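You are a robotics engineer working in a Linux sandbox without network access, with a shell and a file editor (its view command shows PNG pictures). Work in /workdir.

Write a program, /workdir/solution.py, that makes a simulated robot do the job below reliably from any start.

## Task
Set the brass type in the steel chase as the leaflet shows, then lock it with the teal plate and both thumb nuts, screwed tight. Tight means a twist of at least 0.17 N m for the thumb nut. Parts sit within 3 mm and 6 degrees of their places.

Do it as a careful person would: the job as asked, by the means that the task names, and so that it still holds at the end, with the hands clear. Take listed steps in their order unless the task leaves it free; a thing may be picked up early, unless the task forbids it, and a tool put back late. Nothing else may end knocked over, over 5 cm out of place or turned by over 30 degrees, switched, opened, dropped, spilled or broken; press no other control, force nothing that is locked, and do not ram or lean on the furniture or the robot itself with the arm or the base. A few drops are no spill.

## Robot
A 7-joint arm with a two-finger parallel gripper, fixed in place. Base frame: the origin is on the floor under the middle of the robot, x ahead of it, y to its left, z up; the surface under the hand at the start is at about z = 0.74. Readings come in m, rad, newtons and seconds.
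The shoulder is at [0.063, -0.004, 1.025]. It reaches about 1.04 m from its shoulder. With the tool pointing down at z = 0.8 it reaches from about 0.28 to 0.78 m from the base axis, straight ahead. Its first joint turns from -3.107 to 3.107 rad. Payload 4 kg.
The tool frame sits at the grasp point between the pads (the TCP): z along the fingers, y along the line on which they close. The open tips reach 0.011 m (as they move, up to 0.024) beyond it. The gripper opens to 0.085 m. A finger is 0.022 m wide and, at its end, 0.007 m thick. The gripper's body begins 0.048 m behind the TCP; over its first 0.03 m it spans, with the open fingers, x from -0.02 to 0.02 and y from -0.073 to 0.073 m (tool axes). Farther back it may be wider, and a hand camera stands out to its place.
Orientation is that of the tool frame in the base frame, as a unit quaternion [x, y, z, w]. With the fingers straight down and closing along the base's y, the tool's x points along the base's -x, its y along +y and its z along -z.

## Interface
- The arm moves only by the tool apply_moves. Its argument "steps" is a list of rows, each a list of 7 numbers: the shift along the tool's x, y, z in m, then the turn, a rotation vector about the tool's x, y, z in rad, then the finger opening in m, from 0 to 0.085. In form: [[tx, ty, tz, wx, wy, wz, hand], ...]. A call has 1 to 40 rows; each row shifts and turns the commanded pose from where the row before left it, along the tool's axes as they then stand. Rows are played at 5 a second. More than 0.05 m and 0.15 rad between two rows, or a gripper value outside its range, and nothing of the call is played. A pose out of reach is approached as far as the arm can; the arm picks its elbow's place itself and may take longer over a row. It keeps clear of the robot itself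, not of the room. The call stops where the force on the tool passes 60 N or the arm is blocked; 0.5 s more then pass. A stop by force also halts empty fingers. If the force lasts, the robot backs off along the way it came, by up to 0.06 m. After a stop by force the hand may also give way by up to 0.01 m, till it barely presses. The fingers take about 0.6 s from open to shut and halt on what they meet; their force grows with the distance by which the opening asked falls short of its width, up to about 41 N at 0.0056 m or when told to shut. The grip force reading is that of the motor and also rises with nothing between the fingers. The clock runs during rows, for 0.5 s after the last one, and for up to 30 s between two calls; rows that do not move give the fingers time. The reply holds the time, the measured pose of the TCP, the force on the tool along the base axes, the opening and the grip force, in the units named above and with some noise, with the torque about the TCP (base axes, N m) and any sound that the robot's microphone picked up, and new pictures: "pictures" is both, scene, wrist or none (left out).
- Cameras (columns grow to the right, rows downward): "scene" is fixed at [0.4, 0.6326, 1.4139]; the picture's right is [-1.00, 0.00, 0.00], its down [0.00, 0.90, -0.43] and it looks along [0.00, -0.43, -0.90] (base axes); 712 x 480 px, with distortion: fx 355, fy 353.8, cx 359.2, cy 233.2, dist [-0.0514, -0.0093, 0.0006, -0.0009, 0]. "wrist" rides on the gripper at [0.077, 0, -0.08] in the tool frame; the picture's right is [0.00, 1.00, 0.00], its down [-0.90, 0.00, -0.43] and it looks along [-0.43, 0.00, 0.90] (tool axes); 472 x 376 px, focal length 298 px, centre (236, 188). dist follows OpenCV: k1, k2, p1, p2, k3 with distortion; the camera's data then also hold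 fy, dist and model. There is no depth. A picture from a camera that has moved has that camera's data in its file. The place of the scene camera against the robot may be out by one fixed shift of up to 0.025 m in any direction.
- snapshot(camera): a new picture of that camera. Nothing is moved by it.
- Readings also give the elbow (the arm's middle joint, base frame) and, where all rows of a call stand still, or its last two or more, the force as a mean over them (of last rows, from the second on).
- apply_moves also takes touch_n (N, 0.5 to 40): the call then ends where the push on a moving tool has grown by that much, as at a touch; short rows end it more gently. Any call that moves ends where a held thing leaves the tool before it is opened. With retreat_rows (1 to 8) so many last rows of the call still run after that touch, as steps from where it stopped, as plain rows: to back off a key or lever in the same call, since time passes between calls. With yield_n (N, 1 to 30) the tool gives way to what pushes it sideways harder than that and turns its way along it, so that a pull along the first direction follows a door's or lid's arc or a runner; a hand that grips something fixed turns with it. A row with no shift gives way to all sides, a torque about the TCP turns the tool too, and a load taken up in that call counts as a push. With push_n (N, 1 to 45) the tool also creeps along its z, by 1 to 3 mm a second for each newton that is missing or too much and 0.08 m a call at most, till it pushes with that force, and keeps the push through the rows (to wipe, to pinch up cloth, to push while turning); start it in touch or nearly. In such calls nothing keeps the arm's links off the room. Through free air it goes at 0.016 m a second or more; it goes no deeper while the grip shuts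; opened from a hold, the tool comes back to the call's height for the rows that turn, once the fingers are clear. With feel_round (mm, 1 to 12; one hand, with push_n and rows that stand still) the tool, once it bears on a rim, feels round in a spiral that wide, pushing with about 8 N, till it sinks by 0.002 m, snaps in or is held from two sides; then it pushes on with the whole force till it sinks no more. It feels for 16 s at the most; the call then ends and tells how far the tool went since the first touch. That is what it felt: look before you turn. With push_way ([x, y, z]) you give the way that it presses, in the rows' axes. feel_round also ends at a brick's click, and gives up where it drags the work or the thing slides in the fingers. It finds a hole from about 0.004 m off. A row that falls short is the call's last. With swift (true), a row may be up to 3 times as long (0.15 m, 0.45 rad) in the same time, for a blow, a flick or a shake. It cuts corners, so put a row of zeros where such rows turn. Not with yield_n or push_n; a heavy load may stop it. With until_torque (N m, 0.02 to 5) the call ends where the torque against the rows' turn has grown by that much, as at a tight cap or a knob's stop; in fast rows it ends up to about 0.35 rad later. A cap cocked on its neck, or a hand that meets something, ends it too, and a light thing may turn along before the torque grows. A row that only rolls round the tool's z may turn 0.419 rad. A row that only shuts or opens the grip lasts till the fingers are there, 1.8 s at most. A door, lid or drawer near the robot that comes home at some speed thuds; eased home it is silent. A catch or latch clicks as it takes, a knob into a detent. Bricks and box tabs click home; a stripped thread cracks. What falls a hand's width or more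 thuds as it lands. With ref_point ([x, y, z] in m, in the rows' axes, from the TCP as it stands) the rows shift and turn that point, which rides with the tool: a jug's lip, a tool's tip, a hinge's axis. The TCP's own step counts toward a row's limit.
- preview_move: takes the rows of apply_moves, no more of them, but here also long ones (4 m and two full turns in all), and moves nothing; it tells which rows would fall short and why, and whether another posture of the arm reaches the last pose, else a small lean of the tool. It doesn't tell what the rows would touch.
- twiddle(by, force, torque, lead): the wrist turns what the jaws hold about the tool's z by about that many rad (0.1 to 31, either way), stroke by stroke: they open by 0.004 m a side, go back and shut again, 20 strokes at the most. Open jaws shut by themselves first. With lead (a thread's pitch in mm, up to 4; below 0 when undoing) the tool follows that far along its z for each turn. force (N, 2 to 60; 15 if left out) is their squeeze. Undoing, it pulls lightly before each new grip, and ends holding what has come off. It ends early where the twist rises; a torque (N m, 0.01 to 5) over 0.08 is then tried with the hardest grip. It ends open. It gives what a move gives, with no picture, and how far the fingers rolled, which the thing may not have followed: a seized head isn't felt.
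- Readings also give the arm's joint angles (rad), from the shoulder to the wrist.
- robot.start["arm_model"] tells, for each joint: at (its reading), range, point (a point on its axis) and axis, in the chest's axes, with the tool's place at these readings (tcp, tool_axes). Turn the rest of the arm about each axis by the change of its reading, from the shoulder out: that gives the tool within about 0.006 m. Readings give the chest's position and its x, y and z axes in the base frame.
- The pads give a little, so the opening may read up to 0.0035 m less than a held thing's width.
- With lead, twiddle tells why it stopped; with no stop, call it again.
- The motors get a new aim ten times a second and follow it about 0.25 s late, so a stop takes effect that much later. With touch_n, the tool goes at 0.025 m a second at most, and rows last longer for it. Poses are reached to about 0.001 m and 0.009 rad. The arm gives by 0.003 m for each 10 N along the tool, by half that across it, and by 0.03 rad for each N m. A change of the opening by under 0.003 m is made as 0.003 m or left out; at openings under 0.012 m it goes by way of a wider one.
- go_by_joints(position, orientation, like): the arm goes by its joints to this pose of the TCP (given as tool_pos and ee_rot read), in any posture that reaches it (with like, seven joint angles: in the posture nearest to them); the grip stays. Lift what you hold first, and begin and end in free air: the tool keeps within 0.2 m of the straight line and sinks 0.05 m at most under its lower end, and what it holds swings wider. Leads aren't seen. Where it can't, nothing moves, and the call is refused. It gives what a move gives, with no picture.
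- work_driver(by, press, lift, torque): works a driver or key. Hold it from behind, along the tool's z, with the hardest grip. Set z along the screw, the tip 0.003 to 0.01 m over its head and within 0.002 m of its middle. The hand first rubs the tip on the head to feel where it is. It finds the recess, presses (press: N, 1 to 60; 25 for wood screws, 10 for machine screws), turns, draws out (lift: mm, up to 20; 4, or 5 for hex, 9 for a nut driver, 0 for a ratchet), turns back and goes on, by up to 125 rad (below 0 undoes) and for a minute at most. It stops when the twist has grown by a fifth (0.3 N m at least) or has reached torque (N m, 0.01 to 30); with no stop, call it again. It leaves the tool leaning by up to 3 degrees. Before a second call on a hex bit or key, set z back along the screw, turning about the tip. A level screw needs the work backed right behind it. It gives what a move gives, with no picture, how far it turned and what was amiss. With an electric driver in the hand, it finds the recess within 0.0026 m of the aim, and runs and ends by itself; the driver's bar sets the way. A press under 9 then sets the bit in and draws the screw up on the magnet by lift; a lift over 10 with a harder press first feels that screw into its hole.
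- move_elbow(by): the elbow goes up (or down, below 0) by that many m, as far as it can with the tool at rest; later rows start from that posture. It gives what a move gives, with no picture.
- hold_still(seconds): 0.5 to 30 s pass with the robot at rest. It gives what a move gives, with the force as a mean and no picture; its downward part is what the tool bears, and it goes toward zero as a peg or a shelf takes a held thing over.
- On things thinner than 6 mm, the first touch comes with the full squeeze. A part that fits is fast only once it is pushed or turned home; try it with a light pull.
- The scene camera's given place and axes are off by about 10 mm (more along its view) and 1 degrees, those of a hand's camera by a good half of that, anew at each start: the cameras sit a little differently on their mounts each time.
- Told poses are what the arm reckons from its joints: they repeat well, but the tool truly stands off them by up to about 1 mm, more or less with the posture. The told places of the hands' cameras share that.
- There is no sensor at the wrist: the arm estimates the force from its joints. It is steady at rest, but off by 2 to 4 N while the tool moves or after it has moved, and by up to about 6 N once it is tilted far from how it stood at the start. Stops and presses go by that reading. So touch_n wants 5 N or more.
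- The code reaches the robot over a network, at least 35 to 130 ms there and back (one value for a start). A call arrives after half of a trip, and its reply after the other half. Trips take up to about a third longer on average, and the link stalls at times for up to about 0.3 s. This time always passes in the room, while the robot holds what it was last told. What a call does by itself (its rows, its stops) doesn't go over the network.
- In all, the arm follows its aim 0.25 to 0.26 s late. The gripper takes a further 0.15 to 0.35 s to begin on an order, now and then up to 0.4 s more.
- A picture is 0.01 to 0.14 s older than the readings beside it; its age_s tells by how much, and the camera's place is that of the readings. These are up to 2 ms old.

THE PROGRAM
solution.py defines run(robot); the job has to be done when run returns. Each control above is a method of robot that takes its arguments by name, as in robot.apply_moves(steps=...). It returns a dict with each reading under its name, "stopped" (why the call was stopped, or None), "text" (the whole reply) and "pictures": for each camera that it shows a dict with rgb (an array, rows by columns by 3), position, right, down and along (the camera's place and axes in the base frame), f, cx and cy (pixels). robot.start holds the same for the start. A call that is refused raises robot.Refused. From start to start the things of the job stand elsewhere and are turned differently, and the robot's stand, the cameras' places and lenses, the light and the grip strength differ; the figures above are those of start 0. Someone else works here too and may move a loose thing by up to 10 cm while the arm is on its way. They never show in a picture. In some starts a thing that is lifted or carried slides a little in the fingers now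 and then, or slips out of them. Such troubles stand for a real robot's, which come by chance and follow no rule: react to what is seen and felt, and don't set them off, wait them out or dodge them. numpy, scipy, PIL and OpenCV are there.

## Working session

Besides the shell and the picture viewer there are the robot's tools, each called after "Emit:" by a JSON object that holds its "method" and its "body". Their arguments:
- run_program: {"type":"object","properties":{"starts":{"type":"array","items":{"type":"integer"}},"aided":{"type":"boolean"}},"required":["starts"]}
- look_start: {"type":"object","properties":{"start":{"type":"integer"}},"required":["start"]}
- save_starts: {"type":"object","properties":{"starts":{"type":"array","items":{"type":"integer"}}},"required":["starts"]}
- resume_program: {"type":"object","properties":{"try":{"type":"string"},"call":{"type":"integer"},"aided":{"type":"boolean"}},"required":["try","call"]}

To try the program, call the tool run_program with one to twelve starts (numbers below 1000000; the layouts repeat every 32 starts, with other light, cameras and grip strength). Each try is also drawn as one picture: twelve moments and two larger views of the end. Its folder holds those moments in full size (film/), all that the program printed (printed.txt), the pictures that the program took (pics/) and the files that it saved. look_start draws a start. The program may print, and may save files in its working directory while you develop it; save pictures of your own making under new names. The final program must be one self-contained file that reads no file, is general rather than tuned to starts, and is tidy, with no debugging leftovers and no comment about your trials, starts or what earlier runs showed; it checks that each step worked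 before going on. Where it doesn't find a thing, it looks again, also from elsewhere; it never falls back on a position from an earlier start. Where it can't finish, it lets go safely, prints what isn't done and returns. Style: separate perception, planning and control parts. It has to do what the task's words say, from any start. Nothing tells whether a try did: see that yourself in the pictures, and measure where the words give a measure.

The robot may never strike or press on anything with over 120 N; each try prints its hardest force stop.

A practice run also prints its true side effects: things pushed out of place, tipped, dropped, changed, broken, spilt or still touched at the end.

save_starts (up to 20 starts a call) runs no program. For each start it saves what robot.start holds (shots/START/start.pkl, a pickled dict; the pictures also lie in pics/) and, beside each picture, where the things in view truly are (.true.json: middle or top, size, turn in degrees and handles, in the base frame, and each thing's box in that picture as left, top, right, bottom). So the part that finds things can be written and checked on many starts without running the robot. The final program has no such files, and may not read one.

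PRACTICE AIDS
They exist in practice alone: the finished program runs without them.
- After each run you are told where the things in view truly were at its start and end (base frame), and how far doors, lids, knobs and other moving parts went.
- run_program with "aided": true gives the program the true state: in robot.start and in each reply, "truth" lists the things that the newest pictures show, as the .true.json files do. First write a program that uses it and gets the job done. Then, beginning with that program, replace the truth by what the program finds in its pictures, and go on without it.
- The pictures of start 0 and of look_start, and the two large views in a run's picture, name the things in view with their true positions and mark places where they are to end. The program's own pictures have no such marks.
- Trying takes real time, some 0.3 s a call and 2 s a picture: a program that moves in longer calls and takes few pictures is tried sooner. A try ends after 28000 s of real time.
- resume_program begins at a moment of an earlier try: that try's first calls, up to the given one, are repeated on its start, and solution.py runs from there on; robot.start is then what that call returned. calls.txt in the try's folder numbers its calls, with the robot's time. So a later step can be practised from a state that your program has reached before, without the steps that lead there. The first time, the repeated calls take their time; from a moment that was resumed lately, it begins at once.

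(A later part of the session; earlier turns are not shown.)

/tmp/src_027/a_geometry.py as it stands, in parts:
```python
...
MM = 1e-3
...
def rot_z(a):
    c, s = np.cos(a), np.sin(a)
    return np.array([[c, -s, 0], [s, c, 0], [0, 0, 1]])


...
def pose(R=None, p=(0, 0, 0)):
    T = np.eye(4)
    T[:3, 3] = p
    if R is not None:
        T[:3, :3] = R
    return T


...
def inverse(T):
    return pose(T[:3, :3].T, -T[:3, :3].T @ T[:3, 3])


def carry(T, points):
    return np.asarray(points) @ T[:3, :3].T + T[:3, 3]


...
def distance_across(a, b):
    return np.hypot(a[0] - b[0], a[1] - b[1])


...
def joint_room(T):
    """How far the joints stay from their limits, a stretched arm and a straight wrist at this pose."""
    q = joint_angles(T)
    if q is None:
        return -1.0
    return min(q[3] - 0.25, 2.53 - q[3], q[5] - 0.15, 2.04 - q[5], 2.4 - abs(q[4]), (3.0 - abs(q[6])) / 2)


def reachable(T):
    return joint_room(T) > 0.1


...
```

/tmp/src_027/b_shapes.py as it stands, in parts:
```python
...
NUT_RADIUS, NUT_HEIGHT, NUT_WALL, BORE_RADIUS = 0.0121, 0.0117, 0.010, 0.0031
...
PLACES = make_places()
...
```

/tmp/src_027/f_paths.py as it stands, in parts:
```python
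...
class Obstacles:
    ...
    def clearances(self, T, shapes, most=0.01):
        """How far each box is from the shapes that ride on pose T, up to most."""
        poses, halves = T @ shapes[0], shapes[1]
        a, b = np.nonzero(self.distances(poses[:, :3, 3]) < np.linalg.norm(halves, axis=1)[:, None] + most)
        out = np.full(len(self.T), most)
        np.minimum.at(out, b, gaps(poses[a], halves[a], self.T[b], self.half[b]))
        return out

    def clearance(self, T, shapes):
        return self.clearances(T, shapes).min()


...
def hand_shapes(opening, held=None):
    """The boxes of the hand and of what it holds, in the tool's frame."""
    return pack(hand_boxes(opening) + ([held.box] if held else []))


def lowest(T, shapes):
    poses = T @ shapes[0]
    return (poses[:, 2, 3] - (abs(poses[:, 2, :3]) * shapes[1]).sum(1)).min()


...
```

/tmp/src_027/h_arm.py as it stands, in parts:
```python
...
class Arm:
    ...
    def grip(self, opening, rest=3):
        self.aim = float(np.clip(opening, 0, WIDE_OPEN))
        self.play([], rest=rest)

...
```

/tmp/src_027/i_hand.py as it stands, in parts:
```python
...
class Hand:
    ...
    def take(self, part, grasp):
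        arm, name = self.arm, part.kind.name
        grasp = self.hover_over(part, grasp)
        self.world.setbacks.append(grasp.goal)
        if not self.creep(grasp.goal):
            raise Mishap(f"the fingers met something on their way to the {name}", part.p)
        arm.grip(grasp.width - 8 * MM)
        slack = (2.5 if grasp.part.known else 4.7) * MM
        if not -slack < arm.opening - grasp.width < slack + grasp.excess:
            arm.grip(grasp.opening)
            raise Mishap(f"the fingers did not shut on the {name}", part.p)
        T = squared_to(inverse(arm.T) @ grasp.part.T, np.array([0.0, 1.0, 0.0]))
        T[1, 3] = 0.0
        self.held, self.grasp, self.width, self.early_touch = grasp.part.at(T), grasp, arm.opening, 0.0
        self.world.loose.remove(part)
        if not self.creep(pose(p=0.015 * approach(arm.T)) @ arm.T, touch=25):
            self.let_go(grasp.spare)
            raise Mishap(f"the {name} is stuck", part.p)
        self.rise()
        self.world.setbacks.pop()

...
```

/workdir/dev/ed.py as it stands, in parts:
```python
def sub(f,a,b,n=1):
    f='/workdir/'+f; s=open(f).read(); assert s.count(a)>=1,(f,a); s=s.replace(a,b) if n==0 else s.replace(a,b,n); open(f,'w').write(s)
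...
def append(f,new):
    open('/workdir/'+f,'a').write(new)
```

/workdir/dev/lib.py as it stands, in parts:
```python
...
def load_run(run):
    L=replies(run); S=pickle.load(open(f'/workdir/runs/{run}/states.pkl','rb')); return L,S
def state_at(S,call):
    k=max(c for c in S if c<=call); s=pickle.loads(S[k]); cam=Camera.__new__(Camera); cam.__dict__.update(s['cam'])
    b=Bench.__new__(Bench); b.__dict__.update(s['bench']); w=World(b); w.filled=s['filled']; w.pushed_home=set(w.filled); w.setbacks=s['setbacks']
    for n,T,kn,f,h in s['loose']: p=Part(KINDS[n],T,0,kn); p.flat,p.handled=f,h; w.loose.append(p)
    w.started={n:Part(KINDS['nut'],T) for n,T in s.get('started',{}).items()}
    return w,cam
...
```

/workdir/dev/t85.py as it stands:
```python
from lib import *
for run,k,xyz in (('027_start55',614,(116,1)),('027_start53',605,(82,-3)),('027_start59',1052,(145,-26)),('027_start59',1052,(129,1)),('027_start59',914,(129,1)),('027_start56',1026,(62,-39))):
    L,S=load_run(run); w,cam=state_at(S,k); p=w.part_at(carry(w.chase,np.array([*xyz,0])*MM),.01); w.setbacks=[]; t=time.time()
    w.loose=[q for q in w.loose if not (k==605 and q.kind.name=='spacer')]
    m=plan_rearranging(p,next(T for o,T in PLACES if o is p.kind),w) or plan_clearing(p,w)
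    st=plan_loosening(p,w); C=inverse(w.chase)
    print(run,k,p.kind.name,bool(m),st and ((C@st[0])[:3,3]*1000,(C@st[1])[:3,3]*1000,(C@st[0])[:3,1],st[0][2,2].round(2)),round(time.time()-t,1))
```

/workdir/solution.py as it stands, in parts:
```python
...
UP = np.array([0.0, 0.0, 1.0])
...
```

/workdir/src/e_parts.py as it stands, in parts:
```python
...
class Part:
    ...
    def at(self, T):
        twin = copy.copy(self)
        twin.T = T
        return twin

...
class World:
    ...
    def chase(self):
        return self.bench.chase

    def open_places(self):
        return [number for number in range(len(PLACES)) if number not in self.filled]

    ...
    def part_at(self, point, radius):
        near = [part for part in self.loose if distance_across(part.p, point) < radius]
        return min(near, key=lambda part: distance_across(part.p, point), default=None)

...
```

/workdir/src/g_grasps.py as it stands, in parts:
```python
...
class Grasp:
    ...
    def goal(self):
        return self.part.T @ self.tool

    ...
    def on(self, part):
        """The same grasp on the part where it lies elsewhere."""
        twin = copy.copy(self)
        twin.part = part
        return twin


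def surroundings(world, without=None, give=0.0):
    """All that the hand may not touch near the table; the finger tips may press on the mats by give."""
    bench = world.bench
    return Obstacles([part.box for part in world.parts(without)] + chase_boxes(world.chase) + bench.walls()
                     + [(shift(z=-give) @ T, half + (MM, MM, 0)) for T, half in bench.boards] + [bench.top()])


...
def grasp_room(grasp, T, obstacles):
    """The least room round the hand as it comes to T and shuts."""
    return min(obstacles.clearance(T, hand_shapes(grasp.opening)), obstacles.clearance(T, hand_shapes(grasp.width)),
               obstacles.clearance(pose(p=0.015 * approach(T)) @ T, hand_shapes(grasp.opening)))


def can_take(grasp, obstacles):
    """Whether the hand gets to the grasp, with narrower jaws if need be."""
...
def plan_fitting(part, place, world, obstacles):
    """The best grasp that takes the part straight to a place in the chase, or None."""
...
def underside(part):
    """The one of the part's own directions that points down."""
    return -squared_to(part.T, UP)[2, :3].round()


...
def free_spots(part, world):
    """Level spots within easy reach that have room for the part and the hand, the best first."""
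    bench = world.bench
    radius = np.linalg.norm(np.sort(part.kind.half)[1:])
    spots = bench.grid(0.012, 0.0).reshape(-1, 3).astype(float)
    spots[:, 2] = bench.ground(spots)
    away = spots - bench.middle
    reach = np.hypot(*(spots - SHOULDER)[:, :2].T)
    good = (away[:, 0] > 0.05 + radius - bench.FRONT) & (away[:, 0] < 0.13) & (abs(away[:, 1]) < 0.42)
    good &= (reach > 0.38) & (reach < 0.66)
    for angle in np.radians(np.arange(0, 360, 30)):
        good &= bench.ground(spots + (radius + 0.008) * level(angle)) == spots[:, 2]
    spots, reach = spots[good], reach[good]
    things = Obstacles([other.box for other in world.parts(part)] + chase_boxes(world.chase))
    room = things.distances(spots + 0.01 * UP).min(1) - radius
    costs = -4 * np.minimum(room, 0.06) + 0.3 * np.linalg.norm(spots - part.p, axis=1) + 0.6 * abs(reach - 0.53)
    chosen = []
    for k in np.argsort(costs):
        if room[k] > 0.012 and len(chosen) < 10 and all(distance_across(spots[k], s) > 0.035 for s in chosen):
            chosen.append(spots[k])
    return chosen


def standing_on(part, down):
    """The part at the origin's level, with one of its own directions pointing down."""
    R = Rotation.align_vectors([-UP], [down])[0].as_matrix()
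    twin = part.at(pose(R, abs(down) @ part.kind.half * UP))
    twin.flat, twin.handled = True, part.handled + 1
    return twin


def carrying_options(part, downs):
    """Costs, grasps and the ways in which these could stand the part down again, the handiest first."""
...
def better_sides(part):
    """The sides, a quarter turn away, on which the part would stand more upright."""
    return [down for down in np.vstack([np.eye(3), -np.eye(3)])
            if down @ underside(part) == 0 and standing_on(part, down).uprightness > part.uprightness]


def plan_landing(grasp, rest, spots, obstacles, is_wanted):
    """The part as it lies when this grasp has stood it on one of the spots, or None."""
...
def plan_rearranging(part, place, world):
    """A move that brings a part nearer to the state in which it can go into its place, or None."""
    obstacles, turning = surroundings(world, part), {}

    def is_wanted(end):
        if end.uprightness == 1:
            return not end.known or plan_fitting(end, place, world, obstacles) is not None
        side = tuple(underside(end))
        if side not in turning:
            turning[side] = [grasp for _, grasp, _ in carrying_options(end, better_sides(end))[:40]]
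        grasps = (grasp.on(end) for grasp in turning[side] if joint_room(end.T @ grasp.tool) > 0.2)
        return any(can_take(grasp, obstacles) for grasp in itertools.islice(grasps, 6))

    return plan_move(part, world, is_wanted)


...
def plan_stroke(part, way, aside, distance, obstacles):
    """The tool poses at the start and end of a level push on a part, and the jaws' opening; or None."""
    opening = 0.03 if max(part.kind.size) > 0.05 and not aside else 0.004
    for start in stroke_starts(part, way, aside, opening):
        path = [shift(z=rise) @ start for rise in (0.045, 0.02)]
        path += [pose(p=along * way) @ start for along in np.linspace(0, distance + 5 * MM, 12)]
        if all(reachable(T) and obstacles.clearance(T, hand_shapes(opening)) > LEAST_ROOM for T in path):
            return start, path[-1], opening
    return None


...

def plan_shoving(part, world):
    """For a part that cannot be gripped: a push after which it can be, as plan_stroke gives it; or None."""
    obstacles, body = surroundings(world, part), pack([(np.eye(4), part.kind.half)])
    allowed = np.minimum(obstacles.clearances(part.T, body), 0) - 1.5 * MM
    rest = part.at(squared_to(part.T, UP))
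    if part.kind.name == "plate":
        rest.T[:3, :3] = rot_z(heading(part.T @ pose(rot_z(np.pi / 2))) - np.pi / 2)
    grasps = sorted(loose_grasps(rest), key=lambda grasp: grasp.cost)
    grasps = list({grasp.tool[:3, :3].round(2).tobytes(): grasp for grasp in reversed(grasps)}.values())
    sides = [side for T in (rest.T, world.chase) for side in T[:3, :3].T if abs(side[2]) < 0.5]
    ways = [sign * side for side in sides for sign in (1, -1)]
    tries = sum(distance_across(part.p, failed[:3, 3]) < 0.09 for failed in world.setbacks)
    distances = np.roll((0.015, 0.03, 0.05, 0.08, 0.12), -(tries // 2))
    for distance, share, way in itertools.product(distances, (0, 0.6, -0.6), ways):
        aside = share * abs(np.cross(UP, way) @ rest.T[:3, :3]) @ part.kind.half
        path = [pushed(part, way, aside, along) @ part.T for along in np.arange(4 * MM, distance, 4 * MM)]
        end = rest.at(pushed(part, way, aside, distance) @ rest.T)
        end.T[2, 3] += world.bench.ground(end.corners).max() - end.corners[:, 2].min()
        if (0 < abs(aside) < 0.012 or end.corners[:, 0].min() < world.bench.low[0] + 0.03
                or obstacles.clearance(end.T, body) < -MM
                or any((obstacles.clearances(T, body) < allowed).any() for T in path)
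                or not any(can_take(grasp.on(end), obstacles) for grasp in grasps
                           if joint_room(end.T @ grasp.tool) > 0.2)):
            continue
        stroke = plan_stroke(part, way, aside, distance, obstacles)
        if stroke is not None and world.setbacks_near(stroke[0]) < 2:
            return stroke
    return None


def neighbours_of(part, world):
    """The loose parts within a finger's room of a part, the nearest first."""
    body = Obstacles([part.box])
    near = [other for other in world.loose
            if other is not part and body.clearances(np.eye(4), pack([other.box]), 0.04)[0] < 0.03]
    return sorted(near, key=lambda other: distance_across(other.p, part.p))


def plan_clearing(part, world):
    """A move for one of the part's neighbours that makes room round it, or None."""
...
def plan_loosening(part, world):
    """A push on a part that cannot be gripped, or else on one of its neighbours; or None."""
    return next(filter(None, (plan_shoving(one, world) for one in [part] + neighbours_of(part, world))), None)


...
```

```bash
cd /workdir/dev; cat > t89.py <<'E'
from lib import *
L,S=load_run('031_start70'); w,cam=state_at(S,697); part=w.part_at(np.array([.553,.317,0]),.02); place=PLACES[8][1]; world=w
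print(part.T.round(2),underside(part),better_sides(part),part.handled)
obstacles, spots = surroundings(world, part), free_spots(part, world)
print(np.array(spots), w.bench.middle)
options=carrying_options(part, better_sides(part)); print(len(options))
for c,g,r in options:
    T=r.T@g.tool
    print(round(c,2),'take lean',np.degrees(np.arccos(-g.goal[2,2])).round(),'land lean',np.degrees(np.arccos(-T[2,2])).round(),reachable(g.goal),can_take(g,obstacles), r.uprightness, lowest(T,hand_shapes(g.width)).round(4), g.width)
    g.spare=.012
    out=[]
    for spot in spots:
        ends = [r.at(pose(rot_z(yaw), spot) @ r.T) for yaw in np.radians(np.arange(0, 360, 20))]
        ends = [end for end in ends if joint_room(end.T @ g.tool) > 0.15]
        out.append((len(ends),round(max([grasp_room(g,e.T@g.tool,obstacles)*1000 for e in ends],default=-99),1)))
    print('   ',out)
E
time python3 t89.py; sed -n 1,170p ../src/f_paths.py
```

```text
[[ 0.   -0.64  0.77  0.55]
 [ 0.    0.77  0.64  0.32]
 [-1.    0.    0.    0.75]
 [ 0.    0.    0.    1.  ]] [ 1.  0. -0.] [array([-0., -0., -1.])] 5
[[0.553 0.317 0.745]
 [0.385 0.413 0.739]
 [0.517 0.329 0.745]
 [0.385 0.377 0.739]
 [0.613 0.281 0.739]
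 [0.613 0.317 0.739]
 [0.385 0.341 0.739]
 [0.565 0.281 0.745]
 [0.469 0.341 0.745]
 [0.385 0.305 0.739]] [0.511 0.019 0.751]
8
1.76 take lean 58.0 land lean 32.0 False False 1 0.004 0.02
    [(11, np.float64(4.0)), (12, np.float64(4.0)), (13, np.float64(4.0)), (10, np.float64(4.0)), (10, np.float64(4.0)), (10, np.float64(4.0)), (10, np.float64(4.0)), (12, np.float64(4.0)), (12, np.float64(4.0)), (8, np.float64(4.0))]
1.76 take lean 58.0 land lean 32.0 False False 1 0.004 0.02
    [(11, np.float64(4.0)), (16, np.float64(4.0)), (13, np.float64(4.0)), (16, np.float64(4.0)), (10, np.float64(3.1)), (10, np.float64(4.0)), (16, np.float64(4.0)), (12, np.float64(4.0)), (17, np.float64(4.0)), (15, np.float64(4.0))]
1.78 take lean 32.0 land lean 58.0 False False 1 0.0023 0.02
    [(4, np.float64(2.3)), (5, np.float64(2.3)), (5, np.float64(2.3)), (4, np.float64(2.3)), (5, np.float64(0.6)), (6, np.float64(2.1)), (5, np.float64(1.9)), (4, np.float64(2.3)), (4, np.float64(-0.2)), (4, np.float64(-3.6))]
1.87 take lean 50.0 land lean 40.0 False False 1 0.0015 0.02
    [(9, np.float64(1.5)), (10, np.float64(1.5)), (10, np.float64(1.5)), (8, np.float64(1.5)), (9, np.float64(1.5)), (8, np.float64(1.5)), (8, np.float64(1.5)), (9, np.float64(1.5)), (10, np.float64(1.5)), (6, np.float64(1.5))]
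1.87 take lean 50.0 land lean 40.0 False False 1 0.0015 0.02
    [(10, np.float64(1.5)), (12, np.float64(1.5)), (11, np.float64(1.5)), (14, np.float64(1.5)), (9, np.float64(1.0)), (8, np.float64(1.5)), (15, np.float64(1.5)), (10, np.float64(1.5)), (12, np.float64(1.5)), (15, np.float64(1.5))]
1.96 take lean 22.0 land lean 68.0 True True 1 0.005 0.02
    [(4, np.float64(-2.5)), (2, np.float64(-0.0)), (3, np.float64(-2.1)), (3, np.float64(-13.4)), (3, np.float64(-0.0)), (2, np.float64(-7.5)), (3, np.float64(-4.9)), (4, np.float64(-0.5)), (4, np.float64(-10.0)), (2, np.float64(-19.9))]
2.16 take lean 68.0 land lean 22.0 False False 1 0.0016 0.02
    [(13, np.float64(1.6)), (10, np.float64(1.6)), (12, np.float64(1.6)), (10, np.float64(1.6)), (12, np.float64(1.6)), (10, np.float64(1.6)), (10, np.float64(1.6)), (12, np.float64(1.6)), (12, np.float64(1.6)), (10, np.float64(1.6))]
2.16 take lean 68.0 land lean 22.0 False False 1 0.0016 0.02
    [(16, np.float64(1.6)), (14, np.float64(1.6)), (15, np.float64(1.6)), (14, np.float64(1.6)), (12, np.float64(1.6)), (10, np.float64(1.6)), (14, np.float64(1.6)), (16, np.float64(1.6)), (15, np.float64(1.6)), (14, np.float64(1.6))]


# =============================================================================
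# Planning: paths and viewpoints
# =============================================================================

# The hand and what it holds travel this high over the table, above all that lies on it.
HOVER = 0.048


class Obstacles:
    """Boxes to keep clear of."""

    def __init__(self, boxes):
        self.T, self.half = pack(boxes)

    def distances(self, points):
        """From each point to each box."""
        local = np.einsum("bji,abj->abi", self.T[:, :3, :3], points[:, None] - self.T[:, :3, 3])
        return np.linalg.norm(np.maximum(abs(local) - self.half, 0), axis=2)

    def clearances(self, T, shapes, most=0.01):
        """How far each box is from the shapes that ride on pose T, up to most."""
        poses, halves = T @ shapes[0], shapes[1]
        a, b = np.nonzero(self.distances(poses[:, :3, 3]) < np.linalg.norm(halves, axis=1)[:, None] + most)
        out = np.full(len(self.T), most)
        np.minimum.at(out, b, gaps(poses[a], halves[a], self.T[b], self.half[b]))
        return out

    def clearance(self, T, shapes):
        return self.clearances(T, shapes).min()


def air_limits(world):
    """What bounds the room in which the hand travels."""
    bench = world.bench
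    return Obstacles([bench.top(HOVER - 6 * MM), *bench.walls(), *(part.box for part in world.loose)])


@functools.lru_cache(maxsize=64)
def hand_shapes(opening, held=None):
    """The boxes of the hand and of what it holds, in the tool's frame."""
    return pack(hand_boxes(opening) + ([held.box] if held else []))


def lowest(T, shapes):
    poses = T @ shapes[0]
    return (poses[:, 2, 3] - (abs(poses[:, 2, :3]) * shapes[1]).sum(1)).min()


def lifted(T, shapes, world):
    """The pose straight above T at which the hand may travel."""
    T = shift(z=max(0.0, world.bench.table + HOVER - lowest(T, shapes))) @ T
    limits = air_limits(world)
    for rise in np.arange(0, 0.05, 0.005):
        if limits.clearance(shift(z=rise) @ T, shapes) > 5 * MM:
            return shift(z=rise) @ T
    return T


def lean_and_yaw(R):
    """Split a tool orientation into a lean about a level axis and a yaw."""
    axis = np.cross(-UP, R[:, 2])
    size = np.linalg.norm(axis)
    lean = axis / size * np.arctan2(size, -R[2, 2]) if size > 1e-9 else np.zeros(3)
    return lean, heading(turn(-lean) @ R @ DOWN)


def straight_path(start, goal, step=0.045):
    """Poses on a straight line; the hand yaws the way round that the last joint allows."""
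    (lean0, yaw0), (lean1, yaw1) = lean_and_yaw(start[:3, :3]), lean_and_yaw(goal[:3, :3])
    way = goal[:3, 3] - start[:3, 3]
    short = wrap(yaw1 - yaw0)
    for yaw in (short, short - np.copysign(2 * np.pi, short), short):
        angle = abs(yaw) + np.linalg.norm(lean1 - lean0)
        n = max(1, int(np.ceil(max(np.linalg.norm(way) / step, angle / 0.145))))
        poses = [pose(turn(lean0 + (lean1 - lean0) * t) @ rot_z(yaw0 + yaw * t) @ DOWN, start[:3, 3] + way * t)
                 for t in np.linspace(0, 1, n + 1)]
        rolls = [q[6] for q in map(joint_angles, poses) if q is not None]
        if np.all(abs(np.diff(rolls)) < np.pi):
            break
    return poses[1:]


def viewpoint(target, distance, yaw, slant=0.0, toward=None):
    """The tool pose whose camera looks at target, slanted from the vertical toward a bearing."""
    upright = rot_z(yaw) @ rot_y(np.arcsin(-CAMERA_MOUNT[0, 2])) @ DOWN
    toward = yaw if toward is None else toward
    R = turn(slant * np.array([np.sin(toward), -np.cos(toward), 0])) @ upright
    eye = np.asarray(target) - distance * R @ CAMERA_MOUNT[:3, 2]
    return pose(R, eye - R @ CAMERA_MOUNT[:3, 3])


def bearing(point):
    return np.arctan2(point[1] - SHOULDER[1], point[0] - SHOULDER[0])


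def plan_view(target, distance, slant, toward, joints, is_free):
    """A handy, free tool pose for a look at target, as near to the wished direction as can be."""
    for farther, outward in itertools.product((0, 0.04, 0.08, 0.14), (0, 0.15, 0.3, 0.45, 0.6)):
        lean = slant * level(toward) + outward * level(bearing(target))
        options = []
        for yaw in bearing(target) + np.radians(np.arange(30, 331, 30)):
            T = viewpoint(target, distance + farther, yaw, np.linalg.norm(lean), np.arctan2(lean[1], lean[0]))
            if reachable(T):
                q = joint_angles(T)
                options.append((np.linalg.norm(q - joints) + 2 * (q[3] - 1.5) ** 2 + 3 * (1 + T[2, 2]), T))
        for _, T in sorted(options, key=lambda option: option[0]):
            if is_free(T):
                return T
    return None


def hub_pose(point, reach, z):
    """The hand pointing down with all joints at ease, on the way from the robot to a point."""
    way = bearing(point)
    return pose(rot_z(way + np.pi) @ DOWN, SHOULDER * (1, 1, 0) + reach * level(way) + z * UP)


def plan_detours(start, goal, world):
    """The best few sets of waypoints that take a part round the work in the chase rather than over it."""
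    work = Obstacles([(part.T, part.kind.half + UP) for part in world.fitted()])
    x, y, _ = carry(inverse(world.chase), goal[:3, 3])
    back, end, side = -0.05, CHASE_END + 0.03, CHASE_HALF + 0.035
    posts = [(back, -side), (back, side), (end, -side), (end, side), (x + 0.02, -side), (end, y)]
    posts = carry(world.chase, np.c_[posts, np.zeros(len(posts))])

    def legs(way):
        corners = np.array([start[:3, 3], *way, goal[:3, 3]])
        return corners, np.linalg.norm(np.diff(corners[:, :2], axis=0), axis=1)

    def cost(way):
        corners, lengths = legs(way)
        points = np.linspace(corners[:-1], corners[1:], 20).reshape(-1, 3)
        nearness = np.maximum(0.035 - work.distances(points).min(1), 0).reshape(20, -1).mean(0)
        return lengths @ (1 + 400 * nearness) + 0.02 * len(way)

    def waypoints(way):
        lengths = legs(way)[1]
        poses = [line[int(share * (len(line) - 1))] for share in np.cumsum(lengths) / (lengths.sum() + 1e-9)]
        return [pose(T[:3, :3], (*post[:2], max(start[2, 3], goal[2, 3]))) for T, post in zip(poses, way)]

    line = straight_path(start, goal, 0.01)
    ways = sorted((way for count in range(4) for way in itertools.permutations(posts, count)), key=cost)
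    return [waypoints(way) for way in ways[:12]]


def plan_route(start, goal, shapes, world, carrying):
    """Waypoints of a free way between two poses in the air, or None."""
    limits = air_limits(world)
    allowed = min(0.0, limits.clearance(start, shapes) - MM)
    room = min(0.03, joint_room(start) - 0.01)
    hub = hub_pose(np.mean([start[:3, 3], goal[:3, 3]], 0), 0.46, world.bench.table + 0.17)

    def works(route):
        poses = [start]
        for waypoint in route:
            poses += straight_path(poses[-1], waypoint, 0.03)
        if any(joint_room(T) < room or joint_angles(T) is None for T in poses[1:]):
            return False
        steps = np.diff([joint_angles(T) for T in poses[1:]], axis=0)
        return np.all(abs(steps) < 0.7) and all(limits.clearance(T, shapes) > allowed for T in poses[1:])

    ways = plan_detours(start, goal, world) if carrying and world.filled else []
    for way, (rise, inward) in itertools.product(ways + [[], [hub]], ((0, 0), (0.03, 0), (0.06, 0.03), (0.12, 0.08))):
        raised = [pose(p=rise * UP - inward * level(bearing(T[:3, 3]))) @ T for T in (start, *way, goal)]
        route = (raised if rise else way) + [goal]
        if works(route):
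            return route
    return None
real	0m2.074s
user	0m1.943s
sys	0m0.269s
```

```bash
cd /workdir/dev; cp -r ../src /tmp/src_031; cat > /tmp/e1.py <<'E'
import sys; sys.path.insert(0,'/workdir/dev')
from ed import *
g='src/g_grasps.py'
sub(g,'''    """The sides, a quarter turn away, on which the part would stand more upright."""
    return [down for down in np.vstack([np.eye(3), -np.eye(3)])
            if down @ underside(part) == 0 and standing_on(part, down).uprightness > part.uprightness]
''','''    """The sides, a quarter turn away, on which the part would stand firmly and more upright."""
    return [down for down in np.vstack([np.eye(3), -np.eye(3)])
            if down @ underside(part) == 0 and abs(down) @ part.kind.size < 0.03
            and standing_on(part, down).uprightness > part.uprightness]
''')
sub(g,'''    obstacles, turning = surroundings(world, part), {}
''','''    obstacles, spots, turning = surroundings(world, part), free_spots(part, world), {}
''')
sub(g,'''            turning[side] = [grasp for _, grasp, _ in carrying_options(end, better_sides(end))[:40]]
''','''            turning[side] = [grasp for _, grasp, rest in carrying_options(end, better_sides(end))[:40]
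                             if plan_landing(grasp, rest, spots[:4], obstacles, lambda _: True)]
''')
sub(g,'''    good &= (reach > 0.38) & (reach < 0.66)
''','''    good &= (reach > 0.38) & (reach < 0.66)
    if part.handled > 2:
        good &= np.hypot(*(spots - part.p)[:, :2].T) > 0.05
''')
sub(g,'''def plan_shoving(part, world):
    """For a part that cannot be gripped: a push after which it can be, as plan_stroke gives it; or None."""
''','''def plan_shoving(part, world, must_free):
    """A push on a part, as plan_stroke gives it, or None. With must_free the part has to be grippable after it."""
''')
sub(g,'''                or not any(can_take(grasp.on(end), obstacles) for grasp in grasps
                           if joint_room(end.T @ grasp.tool) > 0.2)):
''','''                or must_free and not any(can_take(grasp.on(end), obstacles) for grasp in grasps
                                         if joint_room(end.T @ grasp.tool) > 0.2)):
''')
sub(g,'''    """A push on a part that cannot be gripped, or else on one of its neighbours; or None."""
    return next(filter(None, (plan_shoving(one, world) for one in [part] + neighbours_of(part, world))), None)
''','''    """A push that frees a part that cannot be gripped or one of its neighbours, or else one that stirs it; or None."""
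    choices = [(one, True) for one in [part] + neighbours_of(part, world)] + [(part, False)]
    return next(filter(None, (plan_shoving(one, world, must_free) for one, must_free in choices)), None)
''')
h='src/i_hand.py'
sub(h,'''        arm.grip(grasp.width - 8 * MM)
        slack = (2.5 if grasp.part.known else 4.7) * MM
        if not -slack < arm.opening - grasp.width < slack + grasp.excess:
''','''        slack = (2.5 if grasp.part.known else 4.7) * MM
        least = grasp.width - slack if grasp.part.known else min(grasp.width - slack, NUT_HEIGHT - 2 * MM)
        arm.grip(min(grasp.width - 8 * MM, least - 3 * MM))
        if not least < arm.opening < grasp.width + slack + grasp.excess:
''')
E
python3 /tmp/e1.py; cat > t90.py <<'E'
from lib import *
def show(m,w):
    if not m: return None
    g,e=m; return dict(lean=np.degrees(np.arccos(-g.goal[2,2])).round(),land=np.degrees(np.arccos(-(e.T@g.tool)[2,2])).round(),width=g.width,exc=round(g.excess,4),end=(e.p*1000).round(),down=underside(e),up=e.uprightness)
L,S=load_run('031_start70'); w,cam=state_at(S,697); part=w.part_at(np.array([.553,.317,0]),.02); place=PLACES[8][1]
for i in range(3):
    t=time.time(); m=plan_rearranging(part,place,w); print(show(m,w),round(time.time()-t,1))
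    if not m: break
    w.loose.remove(part); part=m[1]; w.loose.append(part)
    if part.uprightness==1: print('fit',plan_fitting(part,place,w,surroundings(w,part)) is not None); break
L,S=load_run('031_start67')
for k in sorted(S):
    if 1280<k<1350:
        w,cam=state_at(S,k); print(k,[(q.kind.name,q.known,(q.p*1000).round(),underside(q)) for q in w.loose if q.kind.name=='border'])
E
python3 t90.py; sed -n 1,75p ../src/h_arm.py
```

```text
{'lean': np.float64(22.0), 'land': np.float64(68.0), 'width': np.float64(0.02), 'exc': 0.0, 'end': array([373., 269., 751.]), 'down': array([-0., -0., -1.]), 'up': 1} 0.2
fit True
1306 [('border', False, array([443., -93., 751.]), array([-0., -0.,  1.]))]
1324 [('border', False, array([ 497., -225.,  757.]), array([ 0., -0.,  1.]))]
1343 [('border', False, array([ 497., -225.,  772.]), array([ 1.,  0., -0.]))]


# =============================================================================
# Control: the arm
# =============================================================================

class Arm:
    """Straight moves, guarded pushes, the grip and the wrist camera."""

    def __init__(self, robot):
        self.robot = robot
        self.camera = Camera(robot.start["pictures"]["wrist"])
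        self.aim = WIDE_OPEN
        self.note(robot.start)

    def note(self, reply):
        self.reply = reply
        self.T = pose(Rotation.from_quat(reply["ee_rot"]).as_matrix(), reply["tool_pos"])
        self.opening = reply["opening"]
        self.joints = np.array(reply["joint angles"])

    def call(self, control, **arguments):
        """Use one of the robot's controls. Returns whether it ran to its end."""
        try:
            self.note(control(**arguments))
        except self.robot.Refused:
            return False
        return not self.reply["stopped"] and not any("out of reach" in key for key in self.reply)

    def play(self, steps, rest=0, **options):
        """Play steps in the tool's frame. Returns whether all of them ran."""
        rows = [[*map(float, step), self.aim] for step in steps] + [[0.0] * 6 + [self.aim]] * rest
        return all(self.call(self.robot.apply_moves, steps=rows[k:k + 40], **options) for k in range(0, len(rows), 40))

    def follow(self, poses, **options):
        links = [inverse(a) @ b for a, b in zip([self.T] + poses, poses)]
        return self.play([(*T[:3, 3], *turn_vector(T[:3, :3])) for T in links], **options)

    def move(self, *goals, step=0.045, **options):
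        """Go through the goals on straight lines."""
        poses = [self.T]
        for goal in goals:
            poses += straight_path(poses[-1], goal, step)
        return self.follow(poses[1:], **options)

    def push(self, vector, step=MM, **options):
        """Shift the commanded pose by a vector in base axes, slowly."""
        n = max(1, int(np.ceil(np.linalg.norm(vector) / step)))
        return self.play([(*(self.T[:3, :3].T @ vector / n), 0, 0, 0)] * n, **options)

    def grip(self, opening, rest=3):
        self.aim = float(np.clip(opening, 0, WIDE_OPEN))
        self.play([], rest=rest)

    def twiddle(self, angle, pitch, torque):
        """Turn a nut between the fingers, on or off. Returns whether the twist reached the torque."""
        self.note(self.robot.twiddle(by=angle, lead=float(np.copysign(pitch, angle)), torque=torque))
        self.aim = self.opening
        return "torque asked for" in (self.reply["stopped"] or "")

    def raise_elbow(self):
        self.call(self.robot.move_elbow, by=0.1)

    def is_twisted(self):
        """Whether the arm has strayed far from the posture that the planner reckons with."""
        meant = joint_angles(self.T)
        return abs(self.joints[2]) > 1.0 or meant is not None and abs(meant - self.joints).max() > 1.4

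    def go_by_joints(self, T):
        return self.call(self.robot.go_by_joints, position=T[:3, 3].tolist(), like=joint_angles(T).tolist(),
                         orientation=Rotation.from_matrix(T[:3, :3]).as_quat().tolist())

    def look(self):
        self.play([], rest=1, pictures="wrist")
        return View(self.reply, self.camera)
```

```bash
cd /workdir/dev; cat > t90.py <<'E'
from lib import *
def show(m,w):
    if not m: return None
    g,e=m; return dict(lean=np.degrees(np.arccos(-g.goal[2,2])).round(),land=np.degrees(np.arccos(-(e.T@g.tool)[2,2])).round(),width=g.width,exc=round(g.excess,4),end=(e.p*1000).round(),down=underside(e),up=e.uprightness)
def chain(w,part,place):
    for i in range(4):
        t=time.time(); m=plan_rearranging(part,place,w); print('  ',show(m,w),round(time.time()-t,1))
        if not m: break
        w.loose.remove(part); part=m[1]; w.loose.append(part)
        if part.uprightness==1: part.known=True; print('   fit',plan_fitting(part,place,w,surroundings(w,part)) is not None); break
L,S=load_run('031_start67')
for k in (1306,1324):
    w,cam=state_at(S,k); part=[q for q in w.loose if q.kind.name=='border'][0]; print(k,part.handled,part.uprightness,better_sides(part)); chain(w,part,PLACES[16][1])
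for run,k0 in (('031_start65',973),('031_start71',868)):
    L,S=load_run(run); ks=[k for k in sorted(S) if k>=k0]
    w,cam=state_at(S,ks[0]); C=inverse(w.chase)
    print(run,ks,[(q.kind.name,q.known,q.flat,(carry(C,q.p)*1000).round()) for q in w.loose], w.open_places())
    p=min((q for q in w.loose if q.kind.name=='border'),key=lambda q:distance_across(q.p,w.bench.middle)); w.setbacks=[]
    print((C@p.T).round(3))
    t=time.time(); print(bool(plan_rearranging(p,PLACES[16][1],w)),bool(plan_clearing(p,w)))
    st=plan_loosening(p,w); print(st and ((C@st[0])[:3,3]*1000,(C@st[1])[:3,3]*1000,(C@st[0])[:3,1],st[0][2,2].round(2),st[2]),round(time.time()-t,1))
    for d in (.015,.02,.03):
        q=p.at(pose(p=d*w.chase[:3,0])@p.T); w2=copy.copy(w); w2.loose=[x for x in w.loose if x is not p]+[q]
        print(d,show(plan_rearranging(q,PLACES[16][1],w2),w2))
E
python3 t90.py; grep -n "def uprightness" -B2 -A16 ../src/e_parts.py
```

```text
1306 0 -1 [array([0., 1., 0.]), array([-0., -1., -0.])]
   {'lean': np.float64(nan), 'land': np.float64(0.0), 'width': np.float64(0.02), 'exc': 0.0, 'end': array([ 497., -225.,  757.]), 'down': array([ 0., -0.,  1.]), 'up': -1} 0.7
   {'lean': np.float64(32.0), 'land': np.float64(58.0), 'width': np.float64(0.0524), 'exc': 0.0, 'end': array([ 497., -225.,  756.]), 'down': array([-0., -1., -0.]), 'up': 0} 0.6
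   {'lean': np.float64(40.0), 'land': np.float64(50.0), 'width': np.float64(0.0524), 'exc': 0.0, 'end': array([ 497., -225.,  757.]), 'down': array([-0., -0., -1.]), 'up': 1} 0.2
   fit True
1324 1 -1 [array([0., 1., 0.]), array([-0., -1., -0.])]
   {'lean': np.float64(32.0), 'land': np.float64(58.0), 'width': np.float64(0.0524), 'exc': 0.0, 'end': array([ 497., -225.,  756.]), 'down': array([-0., -1., -0.]), 'up': 0} 0.6
   {'lean': np.float64(40.0), 'land': np.float64(50.0), 'width': np.float64(0.0524), 'exc': 0.0, 'end': array([ 497., -225.,  757.]), 'down': array([-0., -0., -1.]), 'up': 1} 0.2
   fit True
031_start65 [973, 988, 1005, 1022, 1039, 1056, 1073, 1090, 1107, 1124, 1141, 1158, 1175, 1192] [('plate', True, True, array([362.,  20.,  -1.])), ('nut', True, True, array([454., 169.,  -6.])), ('nut', True, True, array([ 326., -159.,   -6.])), ('border', True, False, array([101., -36.,  15.]))] [16, 17, 18, 19]
[[-1.     0.     0.01   0.101]
 [ 0.008 -0.563  0.826 -0.036]
 [ 0.006  0.826  0.563  0.015]
 [ 0.     0.     0.     1.   ]]
False False
None 3.4
0.015 {'lean': np.float64(12.0), 'land': np.float64(22.0), 'width': np.float64(0.0524), 'exc': 0.0, 'end': array([524., 247., 750.]), 'down': array([-0., -1., -0.]), 'up': 0}
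0.02 {'lean': np.float64(12.0), 'land': np.float64(22.0), 'width': np.float64(0.0524), 'exc': 0.0, 'end': array([524., 247., 750.]), 'down': array([-0., -1., -0.]), 'up': 0}
0.03 {'lean': np.float64(36.0), 'land': np.float64(12.0), 'width': np.float64(0.023), 'exc': 0.0, 'end': array([524., 211., 750.]), 'down': array([-0., -1., -0.]), 'up': 0}
031_start71 [868, 887, 907, 926, 945, 964, 983, 1003, 1023, 1042, 1061, 1080, 1100, 1119] [('plate', True, True, array([420., -18.,  -1.])), ('nut', True, True, array([398., 137.,  -6.])), ('border', False, False, array([-294.,  260.,   -7.])), ('nut', True, True, array([465., 146.,  -6.])), ('border', False, False, array([ 98., -36.,  13.]))] [16, 17, 18, 19]
[[-1.    -0.002 -0.004  0.098]
 [-0.004  0.817  0.577 -0.036]
 [ 0.002  0.577 -0.817  0.013]
 [ 0.     0.     0.     1.   ]]
False False
None 3.9
0.015 {'lean': np.float64(3.0), 'land': np.float64(32.0), 'width': np.float64(0.0524), 'exc': 0.0, 'end': array([566., -75., 757.]), 'down': array([ 0., -0.,  1.]), 'up': -1}
0.02 {'lean': np.float64(3.0), 'land': np.float64(32.0), 'width': np.float64(0.0524), 'exc': 0.0, 'end': array([566., -75., 757.]), 'down': array([ 0., -0.,  1.]), 'up': -1}
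0.03 {'lean': np.float64(41.0), 'land': np.float64(22.0), 'width': np.float64(0.02), 'exc': 0.0, 'end': array([566., -75., 757.]), 'down': array([-0., -0.,  1.]), 'up': -1}
29-
30-    @property
31:    def uprightness(self):
32-        """1 where it stands as it will in the chase, 0 on its side, -1 upside down."""
33-        return round(max(T[2, 2] for T in self.poses()))
34-
35-    def poses(self):
36-        """All the poses that look the same."""
37-        return [self.T @ pose(R) for R in self.kind.turns]
38-
39-    def is_double_of(self, other):
40-        """Whether both are too close together to be two things."""
41-        stacked = abs(self.p[2] - other.p[2]) > 0.014 and not self.kind.name == other.kind.name == "nut"
42-        return distance_across(self.p, other.p) < 0.011 and not stacked
43-
44-    def at(self, T):
45-        twin = copy.copy(self)
46-        twin.T = T
47-        return twin/workdir/dev/t90.py:4: RuntimeWarning: invalid value encountered in arccos
  g,e=m; return dict(lean=np.degrees(np.arccos(-g.goal[2,2])).round(),land=np.degrees(np.arccos(-(e.T@g.tool)[2,2])).round(),width=g.width,exc=round(g.excess,4),end=(e.p*1000).round(),down=underside(e),up=e.uprightness)
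```

```bash
cd /workdir/dev; cat > /tmp/e2.py <<'E'
import sys; sys.path.insert(0,'/workdir/dev')
from ed import *
g='src/g_grasps.py'
sub(g,'''                or obstacles.clearance(end.T, body) < -MM
                or any((obstacles.clearances(T, body) < allowed).any() for T in path)
                or must_free and not any(can_take(grasp.on(end), obstacles) for grasp in grasps
                                         if joint_room(end.T @ grasp.tool) > 0.2)):
''','''                or any((obstacles.clearances(T, body) < allowed).any() for T in path)
                or must_free and not is_free(end)):
''')
sub(g,'''    distances = np.roll((0.015, 0.03, 0.05, 0.08, 0.12), -(tries // 2))
''','''    distances = np.roll((0.015, 0.03, 0.05, 0.08, 0.12), -(tries // 2)) if must_free else (0.018,)

    def is_free(end):
        return obstacles.clearance(end.T, body) > -MM and any(
            can_take(grasp.on(end), obstacles) for grasp in grasps if joint_room(end.T @ grasp.tool) > 0.2)

''')
E
python3 /tmp/e2.py; python3 t90.py 2>&1 | tail -22 | cut -c1-260; python3 t85.py
```

```text
   {'lean': np.float64(40.0), 'land': np.float64(50.0), 'width': np.float64(0.0524), 'exc': 0.0, 'end': array([ 497., -225.,  757.]), 'down': array([-0., -0., -1.]), 'up': 1} 0.3
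   fit True
031_start65 [973, 988, 1005, 1022, 1039, 1056, 1073, 1090, 1107, 1124, 1141, 1158, 1175, 1192] [('plate', True, True, array([362.,  20.,  -1.])), ('nut', True, True, array([454., 169.,  -6.])), ('nut', True, True, array([ 326., -159.,   -6.])), ('border', True
[[-1.     0.     0.01   0.101]
 [ 0.008 -0.563  0.826 -0.036]
 [ 0.006  0.826  0.563  0.015]
 [ 0.     0.     0.     1.   ]]
False False
(array([ 58.457, -35.58 ,  41.625]), array([ 81.456, -35.8  ,  41.625]), array([0.01, 1.  , 0.  ]), np.float64(-1.0), 0.03) 4.0
0.015 {'lean': np.float64(12.0), 'land': np.float64(22.0), 'width': np.float64(0.0524), 'exc': 0.0, 'end': array([524., 247., 750.]), 'down': array([-0., -1., -0.]), 'up': 0}
0.02 {'lean': np.float64(12.0), 'land': np.float64(22.0), 'width': np.float64(0.0524), 'exc': 0.0, 'end': array([524., 247., 750.]), 'down': array([-0., -1., -0.]), 'up': 0}
0.03 {'lean': np.float64(36.0), 'land': np.float64(12.0), 'width': np.float64(0.023), 'exc': 0.0, 'end': array([524., 211., 750.]), 'down': array([-0., -1., -0.]), 'up': 0}
031_start71 [868, 887, 907, 926, 945, 964, 983, 1003, 1023, 1042, 1061, 1080, 1100, 1119] [('plate', True, True, array([420., -18.,  -1.])), ('nut', True, True, array([398., 137.,  -6.])), ('border', False, False, array([-294.,  260.,   -7.])), ('nut', True, T
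[[-1.    -0.002 -0.004  0.098]
 [-0.004  0.817  0.577 -0.036]
 [ 0.002  0.577 -0.817  0.013]
 [ 0.     0.     0.     1.   ]]
False False
(array([ 55.396, -36.007,  41.823]), array([ 78.395, -35.923,  41.823]), array([-0.004,  1.   ,  0.   ]), np.float64(-1.0), 0.03) 4.3
0.015 {'lean': np.float64(3.0), 'land': np.float64(32.0), 'width': np.float64(0.0524), 'exc': 0.0, 'end': array([566., -75., 757.]), 'down': array([ 0., -0.,  1.]), 'up': -1}
0.02 {'lean': np.float64(3.0), 'land': np.float64(32.0), 'width': np.float64(0.0524), 'exc': 0.0, 'end': array([566., -75., 757.]), 'down': array([ 0., -0.,  1.]), 'up': -1}
0.03 {'lean': np.float64(41.0), 'land': np.float64(22.0), 'width': np.float64(0.02), 'exc': 0.0, 'end': array([566., -75., 757.]), 'down': array([-0., -0.,  1.]), 'up': -1}
027_start55 614 spacer False (array([121.602,   0.618,  47.199]), array([141.602,   0.667,  47.199]), array([1.   , 0.002, 0.   ]), np.float64(-1.0)) 1.9
027_start53 605 K False (array([57.627, -2.387, 48.76 ]), array([112.594,  -4.299,  48.76 ]), array([0.035, 0.999, 0.   ]), np.float64(-1.0)) 2.9
027_start59 1052 T False (array([144.68 , -29.013,  38.145]), array([140.678, -48.608,  38.145]), array([0.2 , 0.98, 0.  ]), np.float64(-1.0)) 3.9
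027_start59 1052 heart False (array([150.373,   2.861,  41.845]), array([184.803,   9.153,  41.845]), array([0.984, 0.18 , 0.   ]), np.float64(-1.0)) 4.5
027_start59 914 leaf False (array([150.435,   3.068,  41.845]), array([184.713,  10.14 ,  41.845]), array([0.979, 0.202, 0.   ]), np.float64(-1.0)) 6.2
027_start56 1026 star False (array([ 37.318, -38.452,  50.05 ]), array([122.315, -39.152,  50.05 ]), array([0.008, 1.   , 0.   ]), np.float64(-1.0)) 2.0
```

```bash
cd /workdir/dev; cat > /tmp/e3.py <<'E'
import sys; sys.path.insert(0,'/workdir/dev')
from ed import *
g='src/g_grasps.py'
sub(g,'''    opening = 0.03 if max(part.kind.size) > 0.05 and not aside else 0.004
''','''    breadth = abs(np.cross(UP, way) @ part.T[:3, :3]) @ part.kind.size
    opening = 0.03 if breadth > 0.045 and not aside else 0.004
''')
E
python3 /tmp/e3.py; python3 t90.py 2>&1 | grep "^(array" | cut -c1-260; python3 build.py x_job; time python3 mock3.py 009_start0 | tail -3; python3 build.py; awk 'length>120' ../solution.py | wc -l
```

```text
(array([ 58.457, -35.58 ,  48.152]), array([ 81.456, -35.8  ,  48.152]), array([0.01, 1.  , 0.  ]), np.float64(-1.0), 0.004) 3.9
(array([ 55.396, -36.007,  48.35 ]), array([ 78.395, -35.923,  48.35 ]), array([-0.004,  1.   ,  0.   ]), np.float64(-1.0), 0.004) 4.7
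2906 lines
20 69
The type is set and locked.
done 694
2822 lines
0
real	0m52.645s
user	1m0.564s
sys	0m1.857s
```

```bash
cd /workdir; cp solution.py /tmp/solution_032.py; rm -rf /tmp/src_032; cp -r src /tmp/src_032; grep -n "open(\|pickle\|truth\|import " solution.py
```

```text
6:import contextlib
7:import copy
8:import functools
9:import itertools
11:import cv2
12:import numpy as np
13:from scipy.spatial import cKDTree
14:from scipy.spatial.transform import Rotation
```

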